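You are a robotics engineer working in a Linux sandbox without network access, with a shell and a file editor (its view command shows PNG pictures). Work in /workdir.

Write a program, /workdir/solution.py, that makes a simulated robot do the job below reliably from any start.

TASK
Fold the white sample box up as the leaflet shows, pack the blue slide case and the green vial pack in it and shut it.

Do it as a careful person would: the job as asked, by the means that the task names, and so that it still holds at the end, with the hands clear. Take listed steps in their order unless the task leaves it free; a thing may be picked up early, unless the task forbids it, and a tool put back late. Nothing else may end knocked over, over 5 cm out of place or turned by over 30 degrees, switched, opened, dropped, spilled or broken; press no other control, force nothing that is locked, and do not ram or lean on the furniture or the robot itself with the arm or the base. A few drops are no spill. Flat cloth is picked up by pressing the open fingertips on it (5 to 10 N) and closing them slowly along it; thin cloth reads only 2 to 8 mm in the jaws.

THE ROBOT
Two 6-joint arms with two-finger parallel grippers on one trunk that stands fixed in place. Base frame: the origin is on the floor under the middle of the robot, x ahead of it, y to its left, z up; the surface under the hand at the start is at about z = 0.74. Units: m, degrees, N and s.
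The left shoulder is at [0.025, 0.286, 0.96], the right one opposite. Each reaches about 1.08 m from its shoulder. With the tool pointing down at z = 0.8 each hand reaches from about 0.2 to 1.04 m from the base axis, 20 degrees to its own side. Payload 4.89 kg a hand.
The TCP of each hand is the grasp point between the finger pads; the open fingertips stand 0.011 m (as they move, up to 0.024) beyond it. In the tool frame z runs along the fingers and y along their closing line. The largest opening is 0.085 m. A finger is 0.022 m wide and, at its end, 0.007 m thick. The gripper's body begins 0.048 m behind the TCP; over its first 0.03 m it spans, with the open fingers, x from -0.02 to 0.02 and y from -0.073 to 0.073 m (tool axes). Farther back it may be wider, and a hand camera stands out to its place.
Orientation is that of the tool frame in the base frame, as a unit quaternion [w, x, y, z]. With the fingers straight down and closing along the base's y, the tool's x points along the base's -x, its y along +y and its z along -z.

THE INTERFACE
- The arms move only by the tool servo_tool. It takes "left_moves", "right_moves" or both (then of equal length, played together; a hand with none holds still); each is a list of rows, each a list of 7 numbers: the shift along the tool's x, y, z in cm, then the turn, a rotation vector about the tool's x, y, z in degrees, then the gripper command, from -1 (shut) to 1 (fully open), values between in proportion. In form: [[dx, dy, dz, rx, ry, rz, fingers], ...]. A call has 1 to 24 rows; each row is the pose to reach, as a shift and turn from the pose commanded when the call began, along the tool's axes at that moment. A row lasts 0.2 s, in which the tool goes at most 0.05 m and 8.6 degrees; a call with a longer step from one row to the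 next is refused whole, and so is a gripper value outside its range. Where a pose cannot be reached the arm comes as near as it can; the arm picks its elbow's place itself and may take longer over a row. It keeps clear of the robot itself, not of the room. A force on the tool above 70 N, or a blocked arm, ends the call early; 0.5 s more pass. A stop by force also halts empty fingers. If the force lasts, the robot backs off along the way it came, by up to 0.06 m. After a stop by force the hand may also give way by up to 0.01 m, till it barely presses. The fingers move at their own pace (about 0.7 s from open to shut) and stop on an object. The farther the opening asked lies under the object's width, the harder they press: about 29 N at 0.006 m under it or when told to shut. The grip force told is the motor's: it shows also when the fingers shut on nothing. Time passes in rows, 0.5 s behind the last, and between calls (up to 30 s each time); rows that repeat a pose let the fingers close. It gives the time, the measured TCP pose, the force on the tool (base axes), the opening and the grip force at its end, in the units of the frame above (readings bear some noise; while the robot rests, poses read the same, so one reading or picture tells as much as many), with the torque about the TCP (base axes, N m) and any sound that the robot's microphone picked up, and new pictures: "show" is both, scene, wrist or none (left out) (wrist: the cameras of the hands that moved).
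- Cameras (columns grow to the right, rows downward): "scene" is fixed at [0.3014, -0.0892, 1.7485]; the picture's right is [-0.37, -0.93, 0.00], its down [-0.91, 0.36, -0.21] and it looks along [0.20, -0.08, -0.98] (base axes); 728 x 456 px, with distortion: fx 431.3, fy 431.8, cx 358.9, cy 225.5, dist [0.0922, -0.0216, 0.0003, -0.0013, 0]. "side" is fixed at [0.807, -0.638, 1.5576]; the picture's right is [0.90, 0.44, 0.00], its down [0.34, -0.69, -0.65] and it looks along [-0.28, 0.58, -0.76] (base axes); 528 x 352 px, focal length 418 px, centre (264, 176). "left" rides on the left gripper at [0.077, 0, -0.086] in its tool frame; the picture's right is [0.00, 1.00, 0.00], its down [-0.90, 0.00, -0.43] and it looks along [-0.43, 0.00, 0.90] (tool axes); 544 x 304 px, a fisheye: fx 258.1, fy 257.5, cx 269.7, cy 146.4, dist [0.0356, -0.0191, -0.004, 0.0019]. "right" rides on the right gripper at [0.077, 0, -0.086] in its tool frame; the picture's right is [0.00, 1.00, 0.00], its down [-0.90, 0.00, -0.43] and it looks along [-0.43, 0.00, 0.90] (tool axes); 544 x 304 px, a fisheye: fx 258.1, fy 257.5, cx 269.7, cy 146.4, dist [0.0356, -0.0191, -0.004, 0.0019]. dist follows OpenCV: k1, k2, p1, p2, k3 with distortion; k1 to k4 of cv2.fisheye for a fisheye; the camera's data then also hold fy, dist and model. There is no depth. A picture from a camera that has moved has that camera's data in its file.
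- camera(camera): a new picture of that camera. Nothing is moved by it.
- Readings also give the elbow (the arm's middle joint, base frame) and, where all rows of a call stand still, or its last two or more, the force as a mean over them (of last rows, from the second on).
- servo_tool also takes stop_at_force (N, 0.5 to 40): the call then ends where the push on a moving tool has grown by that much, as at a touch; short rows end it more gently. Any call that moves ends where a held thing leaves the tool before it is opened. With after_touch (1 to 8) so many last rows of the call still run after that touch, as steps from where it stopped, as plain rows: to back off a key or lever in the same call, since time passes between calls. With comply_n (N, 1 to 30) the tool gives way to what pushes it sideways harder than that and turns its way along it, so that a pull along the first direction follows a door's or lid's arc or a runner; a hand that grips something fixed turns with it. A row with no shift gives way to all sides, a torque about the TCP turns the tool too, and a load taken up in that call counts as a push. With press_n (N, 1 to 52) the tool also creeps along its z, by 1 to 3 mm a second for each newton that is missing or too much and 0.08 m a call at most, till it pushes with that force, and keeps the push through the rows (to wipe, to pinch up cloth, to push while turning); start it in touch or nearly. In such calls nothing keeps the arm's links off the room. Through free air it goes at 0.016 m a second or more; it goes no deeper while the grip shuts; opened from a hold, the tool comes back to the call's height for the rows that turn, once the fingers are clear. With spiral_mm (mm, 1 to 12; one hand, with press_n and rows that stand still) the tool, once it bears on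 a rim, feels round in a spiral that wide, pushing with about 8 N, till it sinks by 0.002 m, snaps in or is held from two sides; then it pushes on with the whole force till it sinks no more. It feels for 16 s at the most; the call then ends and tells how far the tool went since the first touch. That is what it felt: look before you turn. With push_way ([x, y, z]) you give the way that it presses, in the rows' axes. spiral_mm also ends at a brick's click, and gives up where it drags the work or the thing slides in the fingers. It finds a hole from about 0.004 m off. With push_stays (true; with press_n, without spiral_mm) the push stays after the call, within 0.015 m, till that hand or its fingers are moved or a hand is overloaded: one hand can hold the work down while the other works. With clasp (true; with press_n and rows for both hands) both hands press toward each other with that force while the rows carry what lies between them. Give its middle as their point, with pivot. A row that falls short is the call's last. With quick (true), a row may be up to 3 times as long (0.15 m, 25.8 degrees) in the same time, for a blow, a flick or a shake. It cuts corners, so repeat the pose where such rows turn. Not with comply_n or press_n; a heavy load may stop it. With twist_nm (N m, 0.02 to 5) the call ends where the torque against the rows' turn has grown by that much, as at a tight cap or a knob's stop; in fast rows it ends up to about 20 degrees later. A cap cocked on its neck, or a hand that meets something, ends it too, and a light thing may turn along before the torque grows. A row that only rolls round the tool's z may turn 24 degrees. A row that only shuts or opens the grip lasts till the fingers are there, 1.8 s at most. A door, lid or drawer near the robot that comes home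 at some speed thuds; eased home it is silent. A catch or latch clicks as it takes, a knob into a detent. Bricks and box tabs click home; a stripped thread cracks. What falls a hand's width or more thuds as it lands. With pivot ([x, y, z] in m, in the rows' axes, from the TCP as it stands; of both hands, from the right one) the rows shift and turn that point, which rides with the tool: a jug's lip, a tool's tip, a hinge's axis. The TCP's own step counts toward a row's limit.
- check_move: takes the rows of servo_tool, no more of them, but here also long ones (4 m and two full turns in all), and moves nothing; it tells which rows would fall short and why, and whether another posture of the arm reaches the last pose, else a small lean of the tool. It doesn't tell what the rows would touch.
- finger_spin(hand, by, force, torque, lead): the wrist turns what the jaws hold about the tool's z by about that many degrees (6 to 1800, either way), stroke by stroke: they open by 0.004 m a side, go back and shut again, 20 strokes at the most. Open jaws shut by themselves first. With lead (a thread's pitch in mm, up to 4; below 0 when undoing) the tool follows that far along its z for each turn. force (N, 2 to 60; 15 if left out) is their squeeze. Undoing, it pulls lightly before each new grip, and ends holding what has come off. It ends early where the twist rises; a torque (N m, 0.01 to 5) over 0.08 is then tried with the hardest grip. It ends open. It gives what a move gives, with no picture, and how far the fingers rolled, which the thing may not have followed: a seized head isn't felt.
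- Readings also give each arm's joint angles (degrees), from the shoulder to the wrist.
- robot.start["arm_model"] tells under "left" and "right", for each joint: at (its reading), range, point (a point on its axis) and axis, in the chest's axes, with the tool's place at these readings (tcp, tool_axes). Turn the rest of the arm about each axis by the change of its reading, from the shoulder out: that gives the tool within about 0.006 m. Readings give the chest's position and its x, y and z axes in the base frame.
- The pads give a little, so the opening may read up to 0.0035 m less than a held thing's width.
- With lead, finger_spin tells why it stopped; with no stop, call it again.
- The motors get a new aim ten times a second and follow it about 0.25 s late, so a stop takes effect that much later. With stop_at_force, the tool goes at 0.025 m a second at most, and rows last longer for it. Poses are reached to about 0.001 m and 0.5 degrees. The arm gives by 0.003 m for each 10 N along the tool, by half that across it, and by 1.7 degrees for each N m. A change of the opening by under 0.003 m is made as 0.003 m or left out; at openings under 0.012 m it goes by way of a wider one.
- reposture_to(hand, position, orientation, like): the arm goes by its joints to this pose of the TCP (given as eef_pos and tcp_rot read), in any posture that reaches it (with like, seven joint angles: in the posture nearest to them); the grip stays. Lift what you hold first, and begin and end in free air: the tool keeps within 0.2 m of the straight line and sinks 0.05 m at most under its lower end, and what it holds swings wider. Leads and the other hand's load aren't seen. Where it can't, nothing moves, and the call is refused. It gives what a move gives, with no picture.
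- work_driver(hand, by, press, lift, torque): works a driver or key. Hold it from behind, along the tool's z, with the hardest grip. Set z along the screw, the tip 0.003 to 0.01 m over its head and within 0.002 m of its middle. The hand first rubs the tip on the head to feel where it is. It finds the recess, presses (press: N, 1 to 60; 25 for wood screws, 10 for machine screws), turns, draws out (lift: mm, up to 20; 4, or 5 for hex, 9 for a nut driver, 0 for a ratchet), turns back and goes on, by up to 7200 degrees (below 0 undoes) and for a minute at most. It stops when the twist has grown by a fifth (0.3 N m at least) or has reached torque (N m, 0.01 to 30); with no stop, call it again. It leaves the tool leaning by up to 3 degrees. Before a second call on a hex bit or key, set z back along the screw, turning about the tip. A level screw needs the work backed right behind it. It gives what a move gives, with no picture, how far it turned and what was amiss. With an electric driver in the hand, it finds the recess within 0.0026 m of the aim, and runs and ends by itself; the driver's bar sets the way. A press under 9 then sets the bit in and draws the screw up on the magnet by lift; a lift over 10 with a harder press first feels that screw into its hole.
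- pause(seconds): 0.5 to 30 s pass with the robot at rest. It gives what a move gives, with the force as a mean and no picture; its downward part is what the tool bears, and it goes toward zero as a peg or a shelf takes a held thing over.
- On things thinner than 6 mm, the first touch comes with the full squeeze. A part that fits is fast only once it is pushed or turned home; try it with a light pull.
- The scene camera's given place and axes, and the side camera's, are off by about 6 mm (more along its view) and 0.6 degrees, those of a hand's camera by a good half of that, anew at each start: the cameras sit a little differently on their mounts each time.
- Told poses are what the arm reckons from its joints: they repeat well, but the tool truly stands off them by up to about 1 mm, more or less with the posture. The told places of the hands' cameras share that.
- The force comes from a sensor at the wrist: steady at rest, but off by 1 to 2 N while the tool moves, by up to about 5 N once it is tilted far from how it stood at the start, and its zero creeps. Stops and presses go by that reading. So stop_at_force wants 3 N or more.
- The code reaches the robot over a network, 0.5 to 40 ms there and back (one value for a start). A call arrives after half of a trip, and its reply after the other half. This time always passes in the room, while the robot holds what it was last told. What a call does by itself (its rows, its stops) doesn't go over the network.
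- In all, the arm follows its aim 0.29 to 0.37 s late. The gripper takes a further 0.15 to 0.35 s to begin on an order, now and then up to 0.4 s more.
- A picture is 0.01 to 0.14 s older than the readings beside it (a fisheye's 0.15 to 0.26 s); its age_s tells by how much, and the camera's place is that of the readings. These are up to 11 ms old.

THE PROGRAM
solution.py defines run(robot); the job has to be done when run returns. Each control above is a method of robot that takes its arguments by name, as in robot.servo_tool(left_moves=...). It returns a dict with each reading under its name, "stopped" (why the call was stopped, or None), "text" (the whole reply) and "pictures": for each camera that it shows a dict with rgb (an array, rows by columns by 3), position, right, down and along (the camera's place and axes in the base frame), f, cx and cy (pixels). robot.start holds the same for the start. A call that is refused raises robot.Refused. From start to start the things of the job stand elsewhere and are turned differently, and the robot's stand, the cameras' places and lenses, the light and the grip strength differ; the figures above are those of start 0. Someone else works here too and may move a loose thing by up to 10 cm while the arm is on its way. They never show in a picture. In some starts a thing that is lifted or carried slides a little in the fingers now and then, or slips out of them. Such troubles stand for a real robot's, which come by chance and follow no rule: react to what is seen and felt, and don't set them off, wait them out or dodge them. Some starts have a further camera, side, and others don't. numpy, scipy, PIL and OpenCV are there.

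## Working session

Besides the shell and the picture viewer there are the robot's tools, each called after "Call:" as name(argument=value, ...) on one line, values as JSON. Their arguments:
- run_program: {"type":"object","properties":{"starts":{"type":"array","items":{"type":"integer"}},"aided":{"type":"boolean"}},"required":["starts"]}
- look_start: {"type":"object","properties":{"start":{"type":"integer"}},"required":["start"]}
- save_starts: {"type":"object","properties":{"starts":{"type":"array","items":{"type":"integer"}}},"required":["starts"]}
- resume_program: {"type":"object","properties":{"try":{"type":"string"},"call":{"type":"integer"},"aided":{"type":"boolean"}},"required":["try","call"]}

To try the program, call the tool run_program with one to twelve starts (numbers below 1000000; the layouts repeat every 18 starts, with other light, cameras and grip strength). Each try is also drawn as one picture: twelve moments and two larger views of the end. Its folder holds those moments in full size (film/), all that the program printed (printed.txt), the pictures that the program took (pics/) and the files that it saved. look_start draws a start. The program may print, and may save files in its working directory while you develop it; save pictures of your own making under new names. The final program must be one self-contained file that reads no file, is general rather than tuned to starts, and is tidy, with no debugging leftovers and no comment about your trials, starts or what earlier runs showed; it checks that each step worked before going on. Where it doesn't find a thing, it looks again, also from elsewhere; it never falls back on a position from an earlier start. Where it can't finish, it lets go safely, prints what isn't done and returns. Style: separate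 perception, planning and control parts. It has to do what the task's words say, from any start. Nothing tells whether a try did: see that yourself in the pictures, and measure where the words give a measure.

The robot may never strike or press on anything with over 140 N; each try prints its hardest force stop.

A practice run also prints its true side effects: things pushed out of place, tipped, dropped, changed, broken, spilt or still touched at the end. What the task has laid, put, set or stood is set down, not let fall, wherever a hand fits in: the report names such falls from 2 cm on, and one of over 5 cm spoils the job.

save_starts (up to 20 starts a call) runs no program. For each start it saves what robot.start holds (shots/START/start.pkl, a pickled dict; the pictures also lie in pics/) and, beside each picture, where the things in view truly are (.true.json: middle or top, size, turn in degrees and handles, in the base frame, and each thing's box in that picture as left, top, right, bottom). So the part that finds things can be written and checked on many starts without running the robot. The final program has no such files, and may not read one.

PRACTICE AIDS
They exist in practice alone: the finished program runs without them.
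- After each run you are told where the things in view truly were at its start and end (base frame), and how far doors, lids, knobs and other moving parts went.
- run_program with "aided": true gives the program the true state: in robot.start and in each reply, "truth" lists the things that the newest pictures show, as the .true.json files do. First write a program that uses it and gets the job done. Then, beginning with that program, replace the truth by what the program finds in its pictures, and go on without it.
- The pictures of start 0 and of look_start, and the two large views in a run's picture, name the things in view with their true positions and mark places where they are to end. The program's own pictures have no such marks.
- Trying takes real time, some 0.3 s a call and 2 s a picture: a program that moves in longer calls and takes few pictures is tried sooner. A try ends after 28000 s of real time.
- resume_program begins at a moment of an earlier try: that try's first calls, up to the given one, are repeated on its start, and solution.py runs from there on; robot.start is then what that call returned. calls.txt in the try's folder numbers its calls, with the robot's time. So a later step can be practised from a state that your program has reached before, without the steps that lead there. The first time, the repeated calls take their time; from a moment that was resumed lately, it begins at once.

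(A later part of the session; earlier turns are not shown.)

Call:
resume_program(try="051_start30", call=239, aided=true)

```text
start 30: the program ran to its end; ended at 732 s after 112 calls; force stops 0; side effects: sp slides was dropped, not set down; blue slide case was let fall 6 cm into its place; picture: runs/052_start30/film.png
truly, at the start (base frame, m): white sample box middle [0.444, -0.048, 0.741], turned -132.0 degrees; blue slide case middle [0.358, 0.222, 0.749], turned 143.0 degrees; white sample box inside top [0.445, -0.049, 0.743], turned -132.0 degrees; green vial pack middle [0.394, -0.34, 0.749], turned -83.0 degrees; white sample box right lid wing middle [0.52, -0.246, 0.741], turned to 0.0 degrees (shut 90.0, open 0.0); white sample box lid flap middle [0.645, -0.231, 0.741], turned to 0.0 degrees (shut 90.0, open 0.0); white sample box right back ear middle [0.443, -0.19, 0.741], turned to 0.0 degrees (shut 90.0, open 0.0); white sample box lid middle [0.581, -0.173, 0.741], turned to 0.0 degrees (shut 90.0, open 0.0); white sample box left side middle [0.515, 0.03, 0.741], turned to -0.0 degrees (shut 90.0, open 0.0); white sample box left front ear middle [0.443, 0.096, 0.741], turned to -0.0 degrees (shut 90.0, open 0.0); white sample box left back ear middle [0.585, -0.034, 0.741], turned to 0.0 degrees (shut 90.0, open 0.0); box leaflet middle [0.905, 0.016, 0.873], turned -101.0 degrees; white sample box back wall middle [0.515, -0.113, 0.741], turned to -0.0 degrees (shut 90.0, open 0.0); white sample box right side middle [0.373, -0.126, 0.741], turned to -0.0 degrees (shut 90.0, open 0.0); white sample box left lid wing middle [0.648, -0.105, 0.741], turned to 0.0 degrees (shut 90.0, open 0.0); white sample box front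 wall middle [0.373, 0.016, 0.741], turned to -0.0 degrees (shut 90.0, open 0.0)
truly, at the end (base frame, m): white sample box middle [0.543, 0.01, 0.741], turned -179.0 degrees; blue slide case middle [0.536, 0.006, 0.752], turned 90.0 degrees; white sample box inside top [0.543, 0.008, 0.743], turned -179.0 degrees; green vial pack middle [0.538, 0.01, 0.77], turned -90.0 degrees; white sample box back wall middle [0.544, -0.063, 0.766], turned to 87.4 degrees (shut 90.0, open 0.0); white sample box right back ear middle [0.489, -0.059, 0.766], turned to 89.4 degrees (shut 90.0, open 0.0); white sample box left back ear middle [0.599, -0.058, 0.766], turned to 89.4 degrees (shut 90.0, open 0.0); white sample box lid middle [0.543, 0.003, 0.789], turned to 93.3 degrees (shut 90.0, open 0.0); white sample box right lid wing middle [0.466, 0.005, 0.77], turned to 87.8 degrees (shut 90.0, open 0.0); white sample box left lid wing middle [0.621, 0.006, 0.77], turned to 88.3 degrees (shut 90.0, open 0.0); white sample box right side middle [0.462, 0.009, 0.766], turned to 89.5 degrees (shut 90.0, open 0.0); white sample box left side middle [0.625, 0.011, 0.766], turned to 89.6 degrees (shut 90.0, open 0.0); white sample box lid flap middle [0.543, 0.07, 0.768], turned to 86.3 degrees (shut 90.0, open 0.0); white sample box inner wall middle [0.543, 0.075, 0.765], turned to 86.0 degrees (shut 90.0, open 0.0); white sample box wall top middle [0.543, 0.079, 0.789], turned to 93.2 degrees (shut 90.0, open 0.0); white sample box front wall middle [0.543, 0.082, 0.766], turned to 89.4 degrees (shut 90.0, open 0.0)
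truly, parts that move: white sample box right lid wing turns from 90 (shut) to 0 (open) degrees: 0 at the start, 0 to 147.7 on the way, 87.8 at the end; white sample box lid flap turns from 90 (shut) to 0 (open) degrees: 0 at the start, 0 to 102.7 on the way, 86.3 at the end; white sample box right back ear turns from 90 (shut) to 0 (open) degrees: 0 at the start, -0.2 to 163.9 on the way, 89.4 at the end; white sample box lid turns from 90 (shut) to 0 (open) degrees: 0 at the start, -0.2 to 93.3 on the way, 93.3 at the end; white sample box left side turns from 90 (shut) to 0 (open) degrees: -0 at the start, -0.1 to 134.2 on the way, 89.6 at the end; white sample box left front ear turns from 90 (shut) to 0 (open) degrees: -0 at the start, -0.2 to 153.6 on the way, 89.6 at the end; white sample box left back ear turns from 90 (shut) to 0 (open) degrees: 0 at the start, -0.3 to 163 on the way, 89.4 at the end; white sample box back wall turns from 90 (shut) to 0 (open) degrees: -0 at the start, -0.7 to 90.7 on the way, 87.4 at the end
526s c14 !! test drop Ls=90 Rs=90 Lfe=90 Rfe=90 Lbe=94 Rbe=95 fw=89 wt=93 iw=86 bw=43 Rw=86 box[0, 0],0
567s c33 !! test abort  box[0, 0],1
638s c67 == 8 Lw=89 box[0, 0],1
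692s c93 !! the lid did not stay shut Lbe=89 Rbe=89 bw=87 lid=93 Rw=88 flap=86 box[1, 0],0
726s c106 !! the right hand fell short  box[3, -1],-180
727s c107 !! the left hand fell short  box[3, -1],-180
732s c112 !! the left hand fell short  box[3, -1],-180
732s c112 FAILED in shut the lid: the left hand fell short  box[3, -1],-180
```

```bash
cd /workdir && ls && cat mk.sh && wc -l src/*.py && grep -E "^  |==" runs/052_start30/trace.txt | tail -60
```

```text
__pycache__
bak
dev
mk.sh
pics
runs
shots
solution.py
src
start0
#!/bin/sh
# mk.sh "python settings" : development build;  mk.sh final : final build
cd /workdir; cat src/a_*.py src/b_*.py src/c_*.py src/d_*.py src/e_*.py > solution.py
if [ "$1" != final ]; then
printf '\nVERBOSE=True; RESUME=None; FIRST=0; LAST=None; SAVE=True; WRAP=[]\n%s\n' "$1" >> solution.py; cat dev/overlay.py >> solution.py; fi
python3 -m py_compile solution.py
  152 src/a_geometry.py
  309 src/b_perception.py
  181 src/c_planning.py
  155 src/d_control.py
  499 src/e_job.py
 1296 total
== 8 pack the slide case and the vial pack
  box left share 0.79 err [0.4, 0.2],-0.5 at 544,7,-89 bw 44/42.8
  tray blue None
  tray green None
  blue scene at 358,223,0,142 true [358.0, 222.0, 0.0] 143.0 tilt 0
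  blue left at 358,222,0,142 true [358.0, 222.0, 0.0] 143.0 tilt 0
  !! test drop
  box scene share 0.68  at 551,7,-90 bw 42/
  box left share 0.77 err [0.5, 0.2],-0.7 at 544,7,-90 bw 42/42.8
  tray blue [-36. -22.] [42. 10.]
  tray green None
  green scene at 393,-341,0,97 true [394.0, -340.0, 0.0] 97.0 tilt 0
  green right at 394,-341,0,97 true [394.0, -340.0, 0.0] 97.0 tilt 0
  !! test abort
  green right at 393,-343,58,90 true [393.0, -341.0, 59.0] 91.0 tilt 0
  box scene share 0.69  at 551,7,-90 bw 42/
  box left share 0.80 err [0.2, 0.2],-0.7 at 544,7,-90 bw 43/42.8
  tray blue [-36. -22.] [42. 10.]
  tray green None
  green scene at 392,-340,0,90 true [392.0, -339.0, 0.0] 91.0 tilt 0
  green right at 392,-340,0,90 true [392.0, -339.0, 0.0] 91.0 tilt 0
  green right at 377,5,25,90 true [377.0, 7.0, 26.0] 90.0 tilt 0
  box left share 0.79 err [0.3, 0.2],-0.6 at 544,7,-89 bw 42/42.8
  tray blue None
  tray green [-50. -30.] [48. 20.]
== 9 shut the lid
  box left share 0.75 err [0.2, 0.1],-0.4 at 544,7,-89 bw 38/42.8 lid 8/0.4
  box right share 0.90 err [-0.9, -0.2],-0.2 at 543,11,-90 lid 82/93.3 Lw 89/88.3 Rw 89/87.8
  !! the lid did not stay shut
  box scene share 0.75  at 557,9,91 lid 78/ Lw 89/ Rw 89/
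  box left share 0.88 err [2.5, -1.4],-179.9 at 542,7,91 bw 87/87.4 lid 80/93.3
  !! the right hand fell short
  !! the left hand fell short
  !! the left hand fell short
```

```bash
cd /workdir && cat src/a_geometry.py src/b_perception.py
```

```text
"""Folds the white sample box, packs the slide case and the vial pack in it and shuts it.

Lengths are in mm, angles in degrees, forces in N. In the box's own frame u points from the
middle of the base toward the lid, v to the left of that and z up from the table.
"""
from contextlib import suppress
from dataclasses import dataclass
from functools import partial
from itertools import chain

import cv2
import numpy as np
from scipy.optimize import least_squares
from scipy.spatial.transform import Rotation

# ----------------------------------------------------------------------------- geometry

UP = np.array([0., 0., 1.])
TABLE = 740.
CARD = 3.
RIM = 50.    # the height of the tray's walls
REST_SHARE = .57    # of the angle that a crease was held at


class Failed(Exception):
    """A step did not work."""


def cos_sin(angle):
    return np.array([np.cos(np.radians(angle)), np.sin(np.radians(angle))])


def heading(angle):
    return np.array([*cos_sin(angle), 0.])


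def turned(axis, angle):
    return cv2.Rodrigues(np.radians(np.asarray(axis, float) * angle))[0]


def wrapped(angle, period=360):
    return (angle + period / 2) % period - period / 2


@dataclass
class Frame:
    """Where a thing lies: its middle, its direction and the height of its underside."""
    x: float
    y: float
    yaw: float
    z: float = TABLE

    @property
    def origin(self):
        return np.array([self.x, self.y, self.z])

    @property
    def axes(self):
        return turned(UP, self.yaw)

    def world(self, points):
        return self.origin + np.asarray(points, float) @ self.axes.T

    def local(self, points):
        return (np.asarray(points, float) - self.origin) @ self.axes

    def pose(self, point, axes, opening=0.):
        return self.world(point), self.axes @ axes, opening

    def moved(self, u, v, turn=0., rise=0.):
        x, y, z = self.world((u, v, rise))
        return Frame(x, y, self.yaw + turn, z)

    def is_near(self, other, distance, turn, period=360):
        return np.hypot(self.x - other.x, self.y - other.y) < distance and abs(wrapped(self.yaw - other.yaw, period)) < turn


def prism(outline, height):
    """The lower and the upper ring of corners of a flat convex solid."""
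    return np.array([[(*corner, z) for corner in outline] for z in (0., height)])


def strip(near, near_half, far, far_half):
    return [(near, -near_half), (far, -far_half), (far, far_half), (near, near_half)]


def blank_panels():
    """The die cut: for each panel its parent, a point of its crease, its way out and its outline."""
    panels = {
        'base': (None, (0, 0), 0, strip(-71.8, 81.4, 71.6, 81.4)),
        'front wall': ('base', (-71.8, 0), 180, strip(-71.8, 82.5, -119.8, 82.5)),
        'wall top': ('front wall', (-119.8, 0), 180, strip(-119.8, 79, -126.3, 79)),
        'inner wall': ('wall top', (-126.3, 0), 180, strip(-126.3, 78.5, -173, 76)),
        'back wall': ('base', (71.6, 0), 0, strip(71.6, 80, 119.5, 80)),
        'lid': ('back wall', (119.5, 0), 0, strip(119.5, 77.1, 252.6, 77.1)),
        'flap': ('lid', (252.6, 0), 0, strip(252.6, 70.5, 292.5, 60.5)),
    }
    left_half = {
        'side': ('base', (0, 81.4), 90, [(-68.3, 81.4), (68.1, 81.4), (68.1, 130), (-68.3, 130)]),
        'front ear': ('side', (-68.3, 0), 180, [(-68.3, 84), (-68.3, 128.3), (-108, 128.3), (-128, 118), (-128, 84)]),
        'back ear': ('side', (68.1, 0), 0, [(68.1, 84), (68.1, 128.3), (104, 128.3), (124, 117.5), (124, 84)]),
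        'wing': ('lid', (0, 77.1), 90, [(126, 77.1), (133, 92), (150, 105), (171, 117), (231, 117), (246, 77.1)]),
        'tab': ('inner wall', (-173, 0), 180, [(-173, 28), (-173, 62), (-175.8, 62), (-175.8, 28)]),
    }
    for side, sign in SIDES.items():
        for name, (parent, (u, v), out, outline) in left_half.items():
            parent = f'{side} {parent}' if parent in left_half else parent
            panels[f'{side} {name}'] = (parent, (u, sign * v), sign * out, [(a, sign * b) for a, b in outline])
    return panels


SIDES = {'left': 1, 'right': -1}
PANELS = blank_panels()
BLANK_MIDDLE = (58, 0, 0)


def box_solids(folds):
    """The panels in the box's frame, with the creases at the given angles."""
    solids, places = {}, {None: (np.eye(3), np.zeros(3))}
    for name, (parent, crease, out, outline) in PANELS.items():
        axes, shift = places[parent]
        crease, fold = np.array([*crease, CARD / 2]), turned(heading(out - 90), folds.get(name, 0))
        axes, shift = places[name] = axes @ fold, shift + axes @ (crease - fold @ crease)
        solids[name] = shift + prism(outline, CARD) @ axes.T
    return solids


def corners_of(solids):
    return np.vstack([corners.reshape(-1, 3) for corners in solids.values()])


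def footprint(solids, frame):
    """The corners of the solids, seen from above."""
    return frame.world(corners_of(solids))[:, :2]


@dataclass(frozen=True)
class Item:
    name: str
    colour: str
    length: float
    width: float
    height: float
    packed_v: float

    @property
    def solids(self):
        return {self.name: prism(strip(-self.length / 2, self.width / 2, self.length / 2, self.width / 2), self.height)}


ITEMS = (Item('blue slide case', 'blue', 89, 39, 18, -34), Item('green vial pack', 'green', 100, 50, 18, 26))


# ----------------------------------------------------------------------------- perception

TONES = {'card': (3.5, 0., -2.9), 'blue': (0., -3., 3.), 'green': (-3., 6., -3.)}


def pixels_of(picture, rays):
    """Pixel coordinates of rays that are given in the camera's own axes."""
    x, y, z = np.moveaxis(rays, -1, 0)
    dist = picture.get('dist')
    if picture.get('model') == 'fisheye':
        radius = np.maximum(np.hypot(x, y), 1e-9)
        angle = np.minimum(np.arctan2(radius, z), 1.4)
        scale = angle * np.polyval([*dist[::-1], 1], angle ** 2) / radius
        a, b = x * scale, y * scale
    else:
        a, b = np.clip([x / np.maximum(z, 1e-9), y / np.maximum(z, 1e-9)], -1.2, 1.2)
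        if dist is not None:
            k1, k2, p1, p2, k3 = dist
            r2 = a * a + b * b
            scale = np.polyval([k3, k2, k1, 1], r2)
            a, b = (a * scale + 2 * p1 * a * b + p2 * (r2 + 2 * a * a),
                    b * scale + 2 * p2 * a * b + p1 * (r2 + 2 * b * b))
    columns = picture['cx'] + picture['f'] * a
    rows = picture['cy'] + picture.get('fy', picture['f']) * b
    return columns.astype(np.float32), rows.astype(np.float32)


class View:
    """A picture redrawn as a map of a level plane; columns run along x, rows along y.

    A mount is a camera's error: a shift and a rotation vector, both in its own axes.
    """

    def __init__(self, name, picture, mount, middle, half, cell):
        self.name, self.cell, self.level = name, cell, middle[2]
        axes = np.column_stack([picture['right'], picture['down'], picture['along']])
        self.eye = np.asarray(picture['position']) * 1000 + axes @ mount[:3]
        self.axes = axes @ turned(mount[3:], 1)
        self.corner = np.asarray(middle[:2], float) - half
        steps = np.arange(0, 2 * half, cell)
        self.x, self.y = np.meshgrid(self.corner[0] + steps, self.corner[1] + steps)
        rays = (np.dstack([self.x, self.y, np.full_like(self.x, self.level)]) - self.eye) @ self.axes
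        self.rgb = cv2.remap(picture['rgb'].astype(np.float32), *pixels_of(picture, rays), cv2.INTER_LINEAR)
        gripper_level = .35 * np.median(picture['rgb'].max(-1))
        self.seen = cv2.erode((self.rgb.max(-1) > gripper_level).astype(np.uint8), np.ones((3, 3))) > 0
        self.glare = self.rgb.min(-1) > 242

    def tone(self, colour):
        """How much each cell looks like card, or like the blue or the green item."""
        usual = np.median(self.rgb[self.seen], 0) if self.seen.any() else 1.
        return cv2.GaussianBlur((self.rgb / usual - 1) @ np.float32(TONES[colour]), (3, 3), .6)

    def project(self, points, mount=np.zeros(6)):
        """Where points in space appear on the map."""
        rays = ((points - self.eye) @ self.axes - mount[:3]) @ turned(mount[3:], 1) @ self.axes.T
        return self.eye[:2] + rays[..., :2] * (self.level - self.eye[2]) / rays[..., 2:]

    def sample(self, image, places):
        cells = ((places - self.corner) / self.cell).astype(np.float32).reshape(len(places), -1, 2)
        return cv2.remap(image.astype(np.float32), cells, None, cv2.INTER_LINEAR).reshape(places.shape[:-1])

    def silhouette(self, solids, frame, mount=np.zeros(6)):
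        mask = np.zeros(self.x.shape, np.uint8)
        for corners in solids.values():
            cells = (self.project(frame.world(corners.reshape(-1, 3)), mount) - self.corner) / self.cell
            cv2.fillConvexPoly(mask, cv2.convexHull(np.round(cells * 16).astype(np.int32)), 1, shift=4)
        return mask

    def outline(self, solids, frame, mount):
        """Points of the solids' edges that lie on their silhouette.

        Returns them as mixes of the solids' corners, their places on the map and their outward normals.
        """
        flat = self.project(frame.world(corners_of(solids)), mount)
        pick = np.eye(len(flat))
        mixes, normals, first = [], [], 0
        for corners in solids.values():
            rings = first + np.arange(corners.size // 3).reshape(2, -1)
            first += rings.size
            for ring, other in (rings, rings[::-1]):
                for start, end, opposite in zip(np.roll(ring, 1), ring, other):
                    along = flat[end] - flat[start]
                    normal = np.array([along[1], -along[0]]) / max(np.linalg.norm(along), 1e-9)
                    normal *= np.sign(normal @ (flat[end] - flat[ring].mean(0)))
                    count = int(min(np.linalg.norm(along), 300) / 6)
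                    if normal @ (flat[end] - flat[opposite]) >= 0:
                        mixes += [pick[start] + (pick[end] - pick[start]) * (k + .5) / count for k in range(count)]
                        normals += [normal] * count
        mixes, normals = np.array(mixes), np.array(normals)
        places = self.project(frame.world(mixes @ corners_of(solids)), mount)
        outside = places[:, None] + normals[:, None] * (self.cell * 2 + np.array([0., 2., 4.]))[:, None]
        free = self.sample(self.silhouette(solids, frame, mount), outside).max(1) < .1
        return mixes[free], places[free], normals[free]

    def edges(self, image, places, normals, reach):
        """For each place, the distance along its normal to the best step down in the image, and its height."""
        span = 3
        offsets = np.arange(-reach - span * self.cell, reach + (span + .5) * self.cell, self.cell)
        lines = places[:, None] + normals[:, None] * offsets[:, None]
        kernel = np.array([[.5, .8, 1, 0, -1, -.8, -.5]]) / 2.3
        steps = cv2.filter2D(self.sample(image, lines), -1, kernel)[:, span:-span]
        steps *= cv2.erode(self.sample(self.seen, lines), np.ones((1, 2 * span + 1)))[:, span:-span] > .99
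        best = np.argmax(steps[:, 1:-1], 1) + 1
        before, peak, after = (steps[np.arange(len(best)), best + k] for k in (-1, 0, 1))
        shift = np.clip((after - before) / np.maximum(2 * (2 * peak - before - after), 1e-6), -1, 1)
        return offsets[span + best] + shift * self.cell, peak * (peak >= np.maximum(before, after))


@dataclass
class Fit:
    """A model laid on pictures; share is the part of its visible outline that met an edge."""
    frame: Frame
    folds: dict
    mounts: dict
    share: float = 0.


def fit_outline(views, model, colour, frame, reaches, folds=None, loose=(), calibrate=False):
    """Lays the outline of model(folds) on the edges in the views.

    The frame is adjusted, the loose creases' angles too and, to calibrate, the cameras' mounts.
    """
    names, folds = sorted({view.name for view in views}), folds or {}
    images = [view.tone(colour) for view in views]
    spread = np.array([4.] * len(loose) + [4, 4, 4, .4, .4, .4] * len(names) * calibrate)

    def unpack(values):
        bends, errors = np.split(values[3:], [len(loose)])
        mounts = errors.reshape(-1, 6) if calibrate else np.zeros((len(names), 6))
        bent = {panel: folds.get(panel, 0) + bend for panel, bend in zip(loose, np.clip(bends, -12, 12))}
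        return Fit(Frame(*values[:3], frame.z), {**folds, **bent}, dict(zip(names, mounts)))

    def misses(values):
        fit = unpack(values)
        corners = fit.frame.world(corners_of(model(fit.folds)))
        return np.concatenate([np.sum((view.project(mixes @ corners, fit.mounts[view.name]) - edges) * normals, 1) / view.cell
                               for view, mixes, edges, normals in matches] + [values[3:] / spread])

    values = np.concatenate([[frame.x, frame.y, frame.yaw], spread * 0])
    for reach in reaches:
        fit, matches, visible = unpack(values), [], 0
        for view, image in zip(views, images):
            mixes, places, normals = view.outline(model(fit.folds), fit.frame, fit.mounts[view.name])
            if len(mixes):
                offsets, heights = view.edges(image, places, normals, max(reach, 2 * view.cell))
                good = heights > .15
                visible += np.sum(good | (view.sample(view.seen & ~view.glare, places + normals * 4) > .99))
                matches.append((view, mixes[good], (places + normals * offsets[:, None])[good], normals[good]))
        count = sum(len(match[1]) for match in matches)
        if count < 12:
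            return fit
        values = least_squares(misses, values, loss='cauchy', f_scale=max(reach / 4 / views[0].cell, .7), x_scale='jac', max_nfev=25).x
    fit = unpack(values)
    fit.share = np.sum(np.abs(misses(values)[:count]) < 2) / max(visible, 20)
    return fit


def read_folds(view, frame, folds, loose):
    """The folds, with the loose creases at the angles whose silhouettes agree best with the view."""
    card = (2 * card_map(view) - 1) * view.seen * view.cell ** 2

    def agreement(trial):
        change = sum(abs(trial[panel] - folds[panel]) for panel in loose)
        return np.sum(view.silhouette(box_solids(trial), frame) * card) - 5 * change

    best = folds
    for panel in [*loose] * 2:
        best = max(({**best, panel: angle} for angle in (folds[panel], *range(0, 95, 6))), key=agreement)
    return best


def search_outline(view, solids, image, yaws, z=TABLE):
    """The frame in which the solids' silhouette best covers what is high in the image, and a score up to 1."""
    best, near = (-1., None), (view.x.mean(), view.y.mean())
    ring = np.ones((2 * int(12 / view.cell) + 1,) * 2)
    for yaw in yaws:
        mask = view.silhouette(solids, Frame(near[0], near[1], yaw, z))
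        rim = cv2.dilate(mask, ring) - mask
        column, row, width, height = cv2.boundingRect(rim)
        template = (mask / mask.sum() - rim / rim.sum())[row:row + height, column:column + width]
        scores = cv2.matchTemplate(image.astype(np.float32), template.astype(np.float32), cv2.TM_CCORR)
        _, score, _, (found_column, found_row) = cv2.minMaxLoc(scores)
        if score > best[0]:
            shift = np.array([found_column - column, found_row - row]) * view.cell
            best = score, Frame(near[0] + shift[0], near[1] + shift[1], yaw, z)
    return best[1], best[0]


def card_map(view):
    """0 on the bare table, 1 on white card."""
    middle = view.seen & (np.abs(view.x - 550) < 300) & (np.abs(view.y) < 480)
    if not middle.any():
        return np.zeros(view.x.shape)
    tone = view.tone('card')
    table, card = np.percentile(tone[middle], [35, 96])
    return np.clip((tone - table) / max(card - table, .3) * 1.6 - .15, 0, 1) * view.seen


def item_map(view, item):
    """0 on the table and on card, 1 on the item with its label filled in."""
    strong = np.clip(view.tone(item.colour) * 2.5 - .5, 0, 1) * view.seen
    size = 2 * int(16 / view.cell) + 1
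    return cv2.morphologyEx(cv2.blur(strong, (3, 3)), cv2.MORPH_CLOSE, cv2.getStructuringElement(cv2.MORPH_ELLIPSE, (size, size)))


def blank_area(view, blank):
    return cv2.dilate(view.silhouette(box_solids({}), blank), np.ones((9, 9))) > 0


def table_near_edge(view, blank):
    """The x of the long edge that crosses the map between the robot and the blank."""
    smooth = cv2.GaussianBlur(view.rgb, (0, 0), 1.)
    change = np.linalg.norm(np.roll(smooth, 2, 1) - np.roll(smooth, -2, 1), axis=2)
    change[blank_area(view, blank) | (np.abs(view.y) > 450)] = np.nan
    strength, x = np.nanpercentile(change, 35, axis=0), view.x[0]
    middle = blank.world(BLANK_MIDDLE)[0]
    plain = np.median(strength[np.abs(x - middle) < 100])
    edges = x[(strength > 2.5 * plain) & (x < middle - 100) & (x > 150)]
    return edges.max() if len(edges) else footprint(box_solids({}), blank)[:, 0].min()


def leaflet_near_edge(view, blank):
    """The smallest x of the large white board that stands behind the blank."""
    white = (card_map(view) > .6) & ~blank_area(view, blank) & (view.x > blank.x) & (np.abs(view.y) < 480)
    white = cv2.morphologyEx(white.astype(np.uint8), cv2.MORPH_CLOSE, np.ones((3, 3)))
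    _, _, blobs, _ = cv2.connectedComponentsWithStats(cv2.morphologyEx(white, cv2.MORPH_OPEN, np.ones((3, 3))))
    boards = [view.x[0, left] for left, _, width, _, area in blobs[1:]
              if area * view.cell ** 2 > 6000 and view.x[0, left + width - 1] > 750]
    return min(boards, default=footprint(box_solids({}), blank)[:, 0].max() + 80)


class Eyes:
    """Takes pictures and finds the things in them. A shot is a camera's name with one of its pictures."""

    def __init__(self, robot):
        self.robot = robot
        self.mounts = {name: np.zeros(6) for name in ('scene', 'left', 'right')}

    def take(self, camera):
        return camera, self.robot.camera(camera=camera)['pictures'][camera]

    def view(self, shot, middle=(550, 0, TABLE), half=720, cell=4):
        return View(*shot, self.mounts[shot[0]], middle, half, cell)

    def close_view(self, shot, middle, half):
        return self.view(shot, middle, half, 2 if shot[0] == 'scene' else 1)

    def free_depth(self, shot, blank):
        """How far the free surface goes toward the robot and away from it."""
        view = self.view(shot)
        return table_near_edge(view, blank), leaflet_near_edge(view, blank)

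    def search_box(self, shot, folds, loose):
        """The fit of the box wherever it is, or None."""
        view = self.view(shot)
        frame, score = search_outline(view, box_solids(folds), card_map(view), range(-180, 180, 5))
        return self.find_box(shot, frame, folds, loose) if score > .4 else None

    def find_box(self, shot, guess, folds, loose):
        """The fit of the box, given about where it is and how it is folded, or None."""
        middle = guess.world(BLANK_MIDDLE)
        coarse, fine = self.view(shot, middle, 320, 2), self.close_view(shot, middle, 320)

        def fit_from(start):
            return fit_outline([fine], box_solids, 'card', start, (16, 8, 3), read_folds(coarse, start, folds, loose), loose)

        fit = fit_from(guess)
        for u, v in ((0, -14), (0, 14), (-14, 0), (14, 0)):
            if fit.share < .72 and (other := fit_from(guess.moved(u, v))).share > fit.share + .08:
                fit = other
        if fit.share > .55 and not fit.frame.is_near(guess, 6, 2):
            fit = fit_from(fit.frame)
        return fit if fit.share > .55 else None

    def find_item(self, item, shot, near=None, held=False):
        """The frame of an item that lies flat, anywhere on the table or near a frame, or None. A held one may have sunk."""
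        z = near.z if near else TABLE
        top = z + item.height
        view = self.view(shot, (near.x, near.y, top), 200, 2) if near else self.view(shot, (550, 0, top))
        frame, score = search_outline(view, item.solids, item_map(view, item), range(0, 180, 10), z)
        if score < .5:
            return None

        def model(slack):
            return {name: corners - UP * slack['sunk'] for name, corners in item.solids.items()}

        fit = fit_outline([self.close_view(shot, (frame.x, frame.y, top), 150)], model, item.colour, frame, (10, 5, 3), {'sunk': 0.}, ['sunk'] * held)
        return fit.frame.moved(0, 0, rise=-fit.folds['sunk']) if fit.share > .45 else None

    def find_in_tray(self, item, shot, box):
        """The outline of the item, however it lies, if all of it is seen through the tray's opening; or None."""
        view = self.view(shot, box.world((0, 0, RIM)), 130, 2)
        patches, _ = cv2.findContours((item_map(view, item) > .5).astype(np.uint8), cv2.RETR_EXTERNAL, cv2.CHAIN_APPROX_SIMPLE)
        for patch in patches:
            outline = view.corner + patch[:, 0] * view.cell
            u, v, _ = box.local(np.insert(outline, 2, view.level, axis=1)).T
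            if cv2.contourArea(patch) * view.cell ** 2 > 700 and -66 < u.min() and u.max() < 71 and np.abs(v).max() < 81:
                return outline
        return None

    def calibrate(self, shots, blank):
        """Finds the flat blank and the cameras' mounting errors together; returns its frame or None."""
        views = [self.close_view(shot, blank.world(BLANK_MIDDLE), 320) for shot in shots]
        fit = fit_outline(views, box_solids, 'card', blank, (30, 16, 8, 4, 3), calibrate=True)
        if fit.share < .7:
            return None
        self.mounts = {name: mount + fit.mounts.get(name, 0) for name, mount in self.mounts.items()}
        return fit.frame
```

```bash
cd /workdir && cat src/c_planning.py src/d_control.py
```

```text
# ----------------------------------------------------------------------------- planning

WORK_YAW = -90.
WORK_Y = 10.
GRIP_HEIGHT = 4.    # of the fingertips above a held item's underside
LOW, OVER_WALL = 26., 64.    # of a carried item's underside above the table

# How a hand holds the box down: the hand, its u, the way it leans, how far, and its force.
PIN_FROM_BACK = ('right', 25, 0, 35, 38)
PIN_FROM_FRONT = ('left', -15, 180, 35, 25)
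PIN_ON_LID = ('left', 145, 180, 25, 38)

# From where a hand's camera looks at the box: the hand and its fingertips' u and z.
VIEW_OF_FRONT = ('left', -70, 170)
VIEW_OF_TRAY = ('left', -10, 190)
VIEW_OF_TOP = ('right', 70, 170)
VIEW_OF_BACK = ('right', 150, 215)
VIEW_OF_LID = ('right', 250, 150)


def tool(camera, lean=0., toward=None):
    """Tool axes with the fingers down and the camera toward a heading; the top leans that way or another."""
    x = heading(camera)
    upright = np.column_stack([x, np.cross(-UP, x), -UP])
    return turned(np.cross(UP, heading(camera if toward is None else toward)), lean) @ upright


def viewpoint(box, u, z):
    """The pose in which a hand's camera looks straight down on the box's middle line."""
    return box.pose((u, 35, z), tool(-90, 20, 90))


def wrist_heading(direction):
    """Of a direction and its opposite, the one that puts the camera on the robot's side of the hand."""
    return 180 + wrapped(direction - 180, 180)


def nearer_hand(frame):
    return 'left' if frame.y > 0 else 'right'


def hull(points):
    return cv2.convexHull(np.float32(points)[:, :2].copy())


def clearance(item, frame, areas):
    rim = [(u * item.length / 2, v * item.width / 2, 0) for u in np.linspace(-1, 1, 5) for v in (-1, 1)]
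    return min(-cv2.pointPolygonTest(area, (x, y), True) for area in areas for x, y, _ in frame.world(rim))


class Room:
    """The free part of the table, between its near edge and the leaflet, and the place to fold the blank in it."""

    def __init__(self, near, far, blank, items):
        things = [footprint(box_solids({}), blank)] + [footprint(item.solids, frame) for item, frame in items.items()]
        self.near, self.far = min(near, np.vstack(things)[:, 0].min()), far
        nearest, farthest = self.near + 165, far - 230
        self.place = Frame(np.clip(540, nearest, farthest) if nearest < farthest else (nearest + farthest) / 2, WORK_Y, WORK_YAW)

    def is_in_place(self, blank):
        return abs(blank.x - self.place.x) < 18 and blank.is_near(self.place, 35, 5)

    def path(self, blank):
        """The frames that the blank goes through to its place, keeping off the leaflet."""
        start, end = blank.world(BLANK_MIDDLE), self.place.world(BLANK_MIDDLE)
        turn = wrapped(self.place.yaw - blank.yaw)
        path = []
        for part in np.linspace(0, 1, 25):
            x, y, _ = start + (end - start) * part
            frame = Frame(x, y, blank.yaw + turn * part).moved(-BLANK_MIDDLE[0], 0)
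            frame.x -= max(0, footprint(box_solids({}), frame)[:, 0].max() - self.far + 30) * min(1, part * 12)
            path.append(frame)
        return path

    @staticmethod
    def needed_areas(path):
        """Convex areas that the blank and the fingers sweep along a path, and that the hands need at its end."""
        swept = [hull(frame.world(np.vstack([corners_of(box_solids({})), *prism(strip(-55, 165, 55, 165), 0)]))) for frame in path]
        around = (strip(-225, 90, -140, 155), strip(-140, 155, 260, 155), strip(260, 155, 330, 60), strip(330, 45, 480, 45))
        return swept + [hull(path[-1].world(prism(outline, 0)[0])) for outline in around]

    def parking_place(self, item, items, areas):
        """The nearest spot where the item is out of the way and can be picked up again."""
        frame = items[item]
        others = [hull(footprint(other.solids, at)) for other, at in items.items() if other != item]
        spots = [Frame(x, y, frame.yaw) for x in np.arange(max(self.near + 80, 360), self.far - 90, 15)
                 for y in np.arange(200, 441, 15) * np.sign(frame.y)]
        spots.sort(key=lambda spot: np.linalg.norm(spot.origin - frame.origin))
        return max(spots, key=lambda spot: min(clearance(item, spot, areas), clearance(item, spot, others or areas) - 10, 30))


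def clamp_stroke(path):
    """How to carry the blank by its side edges: the left hand's side, the cameras' heading and the part of the path within the wrists' range."""
    def within_range(camera):
        inside = [abs(wrapped(frame.yaw + camera - 180)) <= 120 for frame in path]
        return path[:(inside + [False]).index(False)]

    camera = max((-90, 90), key=lambda camera: len(within_range(camera)))
    stroke = within_range(camera)
    return (1 if cos_sin(stroke[len(stroke) // 2].yaw)[0] > 0 else -1), camera, stroke


def way_into_box(box, start):
    """Low points that lead from a place on the table round the raised lid to the side of the tray."""
    u, v, _ = box.local(start.origin)
    if u < 0:
        return [box.world(np.array([u, v, 0]) * min(1, 190 / np.hypot(u, v)))]
    side = np.copysign(170, v)
    return [box.world(point) for point in ((u, np.copysign(max(abs(v), 170), v), 0), (0, side, 0))]


def packing_place(item, box, packed):
    """A place on the tray's floor with room for the fingers, or else on top of what is in the way."""
    others = [hull(outline) for outline in packed.values()]
    for v in sorted(range(-36, 37, 2), key=lambda v: abs(v - item.packed_v)):
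        spot = box.moved(1.5, v, 0, CARD)
        if not others or clearance(item, spot, others) > 11:
            return spot
    (other, outline), = packed.items()
    middle = (outline.min(0) + outline.max(0)) / 2
    return box.moved(1.5, np.clip(box.local([*middle, TABLE])[1], -30, 30), 0, CARD + other.height)


class Crease:
    """Poses of the shut fingers in the plane across a crease, given by their leading corner.

    r runs outward from the crease and z up from the table. A lean tips the hand outward.
    """

    def __init__(self, box, point, out, length, camera):
        self.box, self.length, self.axes = box, length, tool(camera)
        self.point, self.out = np.array([*point, 0.]), heading(out)

    def at(self, r, z, lean=0., opening=0.):
        tilt = turned(np.cross(UP, self.out), lean)
        return self.box.pose(self.point + self.out * r + UP * z + FINGER_HALF * tilt @ self.out, tilt @ self.axes, opening)

    def behind(self, angle, radius, drop=0., lean=0.):
        """The corner on the back of the panel when that is folded to the angle."""
        c, s = cos_sin(angle)
        return self.at(radius * c + CARD / 2 * s, CARD / 2 * (1 - c) + radius * s - drop, lean)

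    def place_of(self, tip):
        offset = self.box.local(tip) - self.point
        return offset @ self.out - FINGER_HALF, offset[2]

    def along(self, force, angle):
        c, s = cos_sin(angle)
        return force @ self.box.axes @ (self.out * c + UP * s)


def ear_pose(box, end, side, angle, z=14., gap=0.):
    """The shut fingers behind an ear; end is -1 for the front and 1 for the back."""
    c, s = cos_sin(angle)
    along, normal = np.array([end * c, -side * s, 0]), np.array([end * s, side * c, 0])
    thickness = FINGER_HALF * abs(c) + 16 * abs(s)
    return box.pose(np.array([end * 68.3, side * 82.5, z]) + along * 40 + normal * (CARD / 2 + thickness + gap), tool(-90))


def straddle(box, first, second, v=0.):
    """The open hand with its two fingertips' inner edges at these (u, z) points."""
    first, second = np.array(first, float), np.array(second, float)
    (u, z), (du, dz) = (first + second) / 2, second - first
    lean = np.degrees(np.arctan2(dz, abs(du)))
    return box.pose((u, v, z), tool(-90, lean, 180 if du > 0 else 0), np.hypot(du, dz))


def behind_lid(wall, lid, radius, flap=None):
    """(r, z) from the back wall's crease of a point on the outside of the lid, or of its flap."""
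    point, angle = np.array([0, CARD / 2]) + 47.9 * cos_sin(wall), wall + lid
    if flap is not None:
        point, angle = point + 133.1 * cos_sin(angle), angle + flap
    return point + radius * cos_sin(angle) + CARD / 2 * cos_sin(angle - 90)


def on_lid(slope, radius=55):
    """(u, z) of a point on top of the lid when the back wall stands and the lid is open by that slope."""
    r, z = behind_lid(90, 90 - slope, radius)
    return 71.3 + r, z


# ----------------------------------------------------------------------------- control

FINGER_HALF = 11.
WIDE = 85.


class Slipped(Failed):
    """What a hand carried has left it."""


def finger_reach(opening):
    """How far the fingertips stand beyond the tool's centre point."""
    return np.sqrt(57.15 ** 2 - (opening / 2 - 5.5) ** 2) - 33.2


class Hands:
    """Moves the arms. A pose is (point between the fingertips, tool axes, opening)."""

    def __init__(self, robot):
        self.robot, self.reading = robot, robot.start
        self.aim = {hand: self.tcp(hand) for hand in SIDES}
        self.opening = {hand: min(WIDE, self.width(hand)) for hand in SIDES}
        self.zero = {hand: np.zeros(3) for hand in SIDES}
        self.adrift = set()
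        self.clicks = 0

    def tcp(self, hand):
        w, x, y, z = self.reading[f'{hand}_tcp_rot']
        return np.array(self.reading[f'{hand}_eef_pos']) * 1000, Rotation.from_quat([x, y, z, w]).as_matrix()

    def tip(self, hand):
        point, axes = self.tcp(hand)
        return point + axes[:, 2] * finger_reach(self.opening[hand])

    def pose(self, hand):
        point, axes = self.aim[hand]
        return point + axes[:, 2] * finger_reach(self.opening[hand]), axes, self.opening[hand]

    def width(self, hand):
        return self.reading[f'{hand}_width'] * 1000

    def force(self, hand):
        return np.array(self.reading[f'{hand}_contact_force']) - self.zero[hand]

    def tare(self, hand):
        self.zero[hand] = self.zero[hand] + self.force(hand)

    def note(self, reading):
        self.reading = reading
        self.clicks += reading['text'].partition('heard')[2].count('click')

    def wait(self, seconds):
        self.note(self.robot.pause(seconds=seconds))

    def between(self, hand, poses, step, turn):
        """The poses, with more between them so that none is farther than a step from the last."""
        path = [self.pose(hand)]
        for point, axes, opening in poses:
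            legs = [(point, axes)]
            first, last = (np.degrees(np.arctan2(a[1, 0], a[0, 0])) % 360 for a in (path[-1][1], axes))
            if abs(last - first) > 120:
                legs.insert(0, ((path[-1][0] + point) / 2, tool((first + last) / 2)))
            for end, end_axes in legs:
                start, start_axes, _ = path[-1]
                spin = Rotation.from_matrix(start_axes.T @ end_axes).as_rotvec(degrees=True)
                count = int(np.ceil(max(np.linalg.norm(end - start) / step, np.linalg.norm(spin) / turn, .01) - 1e-6))
                path += [(start + (end - start) * k / count, start_axes @ turned(spin, k / count), opening)
                         for k in range(1, count + 1)]
        return path[1:]

    def rows(self, hand, path):
        start, start_axes = self.aim[hand]
        rows = []
        for point, axes, opening in path:
            point = point - axes[:, 2] * finger_reach(opening)
            spin = Rotation.from_matrix(start_axes.T @ axes).as_rotvec(degrees=True)
            rows.append([float(value) for value in (*(point - start) @ start_axes / 10, *spin, 2 * opening / WIDE - 1)])
            self.aim[hand], self.opening[hand] = (point, axes), opening
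        return rows

    def play(self, paths, **options):
        """Runs the paths together. Returns why they were stopped, or None."""
        count = max(map(len, paths.values()))
        for first in range(0, count, 24):
            moves = {f'{hand}_moves': self.rows(hand, (path + path[-1:] * count)[first:min(first + 24, count)])
                     for hand, path in paths.items()}
            self.note(self.robot.servo_tool(**moves, **options))
            stopped = self.reading['stopped']
            for hand in paths:
                gap = np.linalg.norm(self.tcp(hand)[0] - self.aim[hand][0])
                if gap > 22 and not (stopped or options or hand in self.adrift):
                    stopped = f'the {hand} hand fell short'
                if stopped or 'press_n' in options or gap > 22:
                    self.aim[hand] = self.tcp(hand)
                    self.adrift.add(hand)
                elif np.linalg.norm(self.force(hand)) < 2.5 and (hand in self.adrift or gap > 2):
                    self.aim[hand] = self.tcp(hand)
                    self.adrift.discard(hand)
            if stopped:
                return stopped
        return None

    def go(self, hand, *poses, step=35., turn=8., rest=0, **options):
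        path = self.between(hand, poses, step, turn)
        stopped = self.play({hand: path + path[-1:] * rest}, **options)
        if stopped:
            raise (Slipped if 'held thing' in stopped else Failed)(stopped)

    def go_on(self, hand, *poses, **options):
        """Like go, for open fingers between which card comes and goes."""
        for pose in poses:
            for _ in range(4):
                try:
                    self.go(hand, pose, **options)
                    break
                except Slipped:
                    continue

    def go_both(self, poses, step=35., **options):
        stopped = self.play({hand: self.between(hand, path, step, 8.) for hand, path in poses.items()}, **options)
        if stopped:
            raise Failed(stopped)

    def feel(self, hand, pose, newtons, step=1.2):
        """Goes slowly toward the pose; tells whether something was met."""
        return bool(self.play({hand: self.between(hand, [pose], step, 8.)}, stop_at_force=newtons))

    def lift(self, hand, rise):
        """Goes straight up into free air, from a press too."""
        point, axes, opening = self.pose(hand)
        self.go_on(hand, (point + UP * rise, axes, opening), rest=1)
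        self.aim[hand] = self.tcp(hand)
        self.adrift.discard(hand)

    def back_out(self, hand):
        """Lets go of what the fingers pinch, and draws them back the way they point."""
        self.aim[hand] = self.tcp(hand)
        if 2 < self.width(hand) and self.opening[hand] < self.width(hand) - 2:
            self.grip(hand, min(self.width(hand) + 12, WIDE))
        point, axes, opening = self.pose(hand)
        self.go_on(hand, (point - axes[:, 2] * np.clip(TABLE + 150 - point[2], 1, 100), axes, opening))
        self.lift(hand, 10)

    def grip(self, hand, opening):
        """Changes the opening while the wrist stays where it is."""
        point, axes = self.aim[hand]
        self.go_on(hand, (point + axes[:, 2] * finger_reach(opening), axes, opening), rest=3)

    def press(self, hand, newtons, *poses, stays=True, **options):
        """Presses straight down, on the spot or all along the poses."""
        way = [float(value) for value in -UP @ self.aim[hand][1]]
        self.go(hand, *poses or [self.pose(hand)], rest=0 if poses else 4,
                press_n=newtons, push_way=way, push_stays=stays, **options)
```

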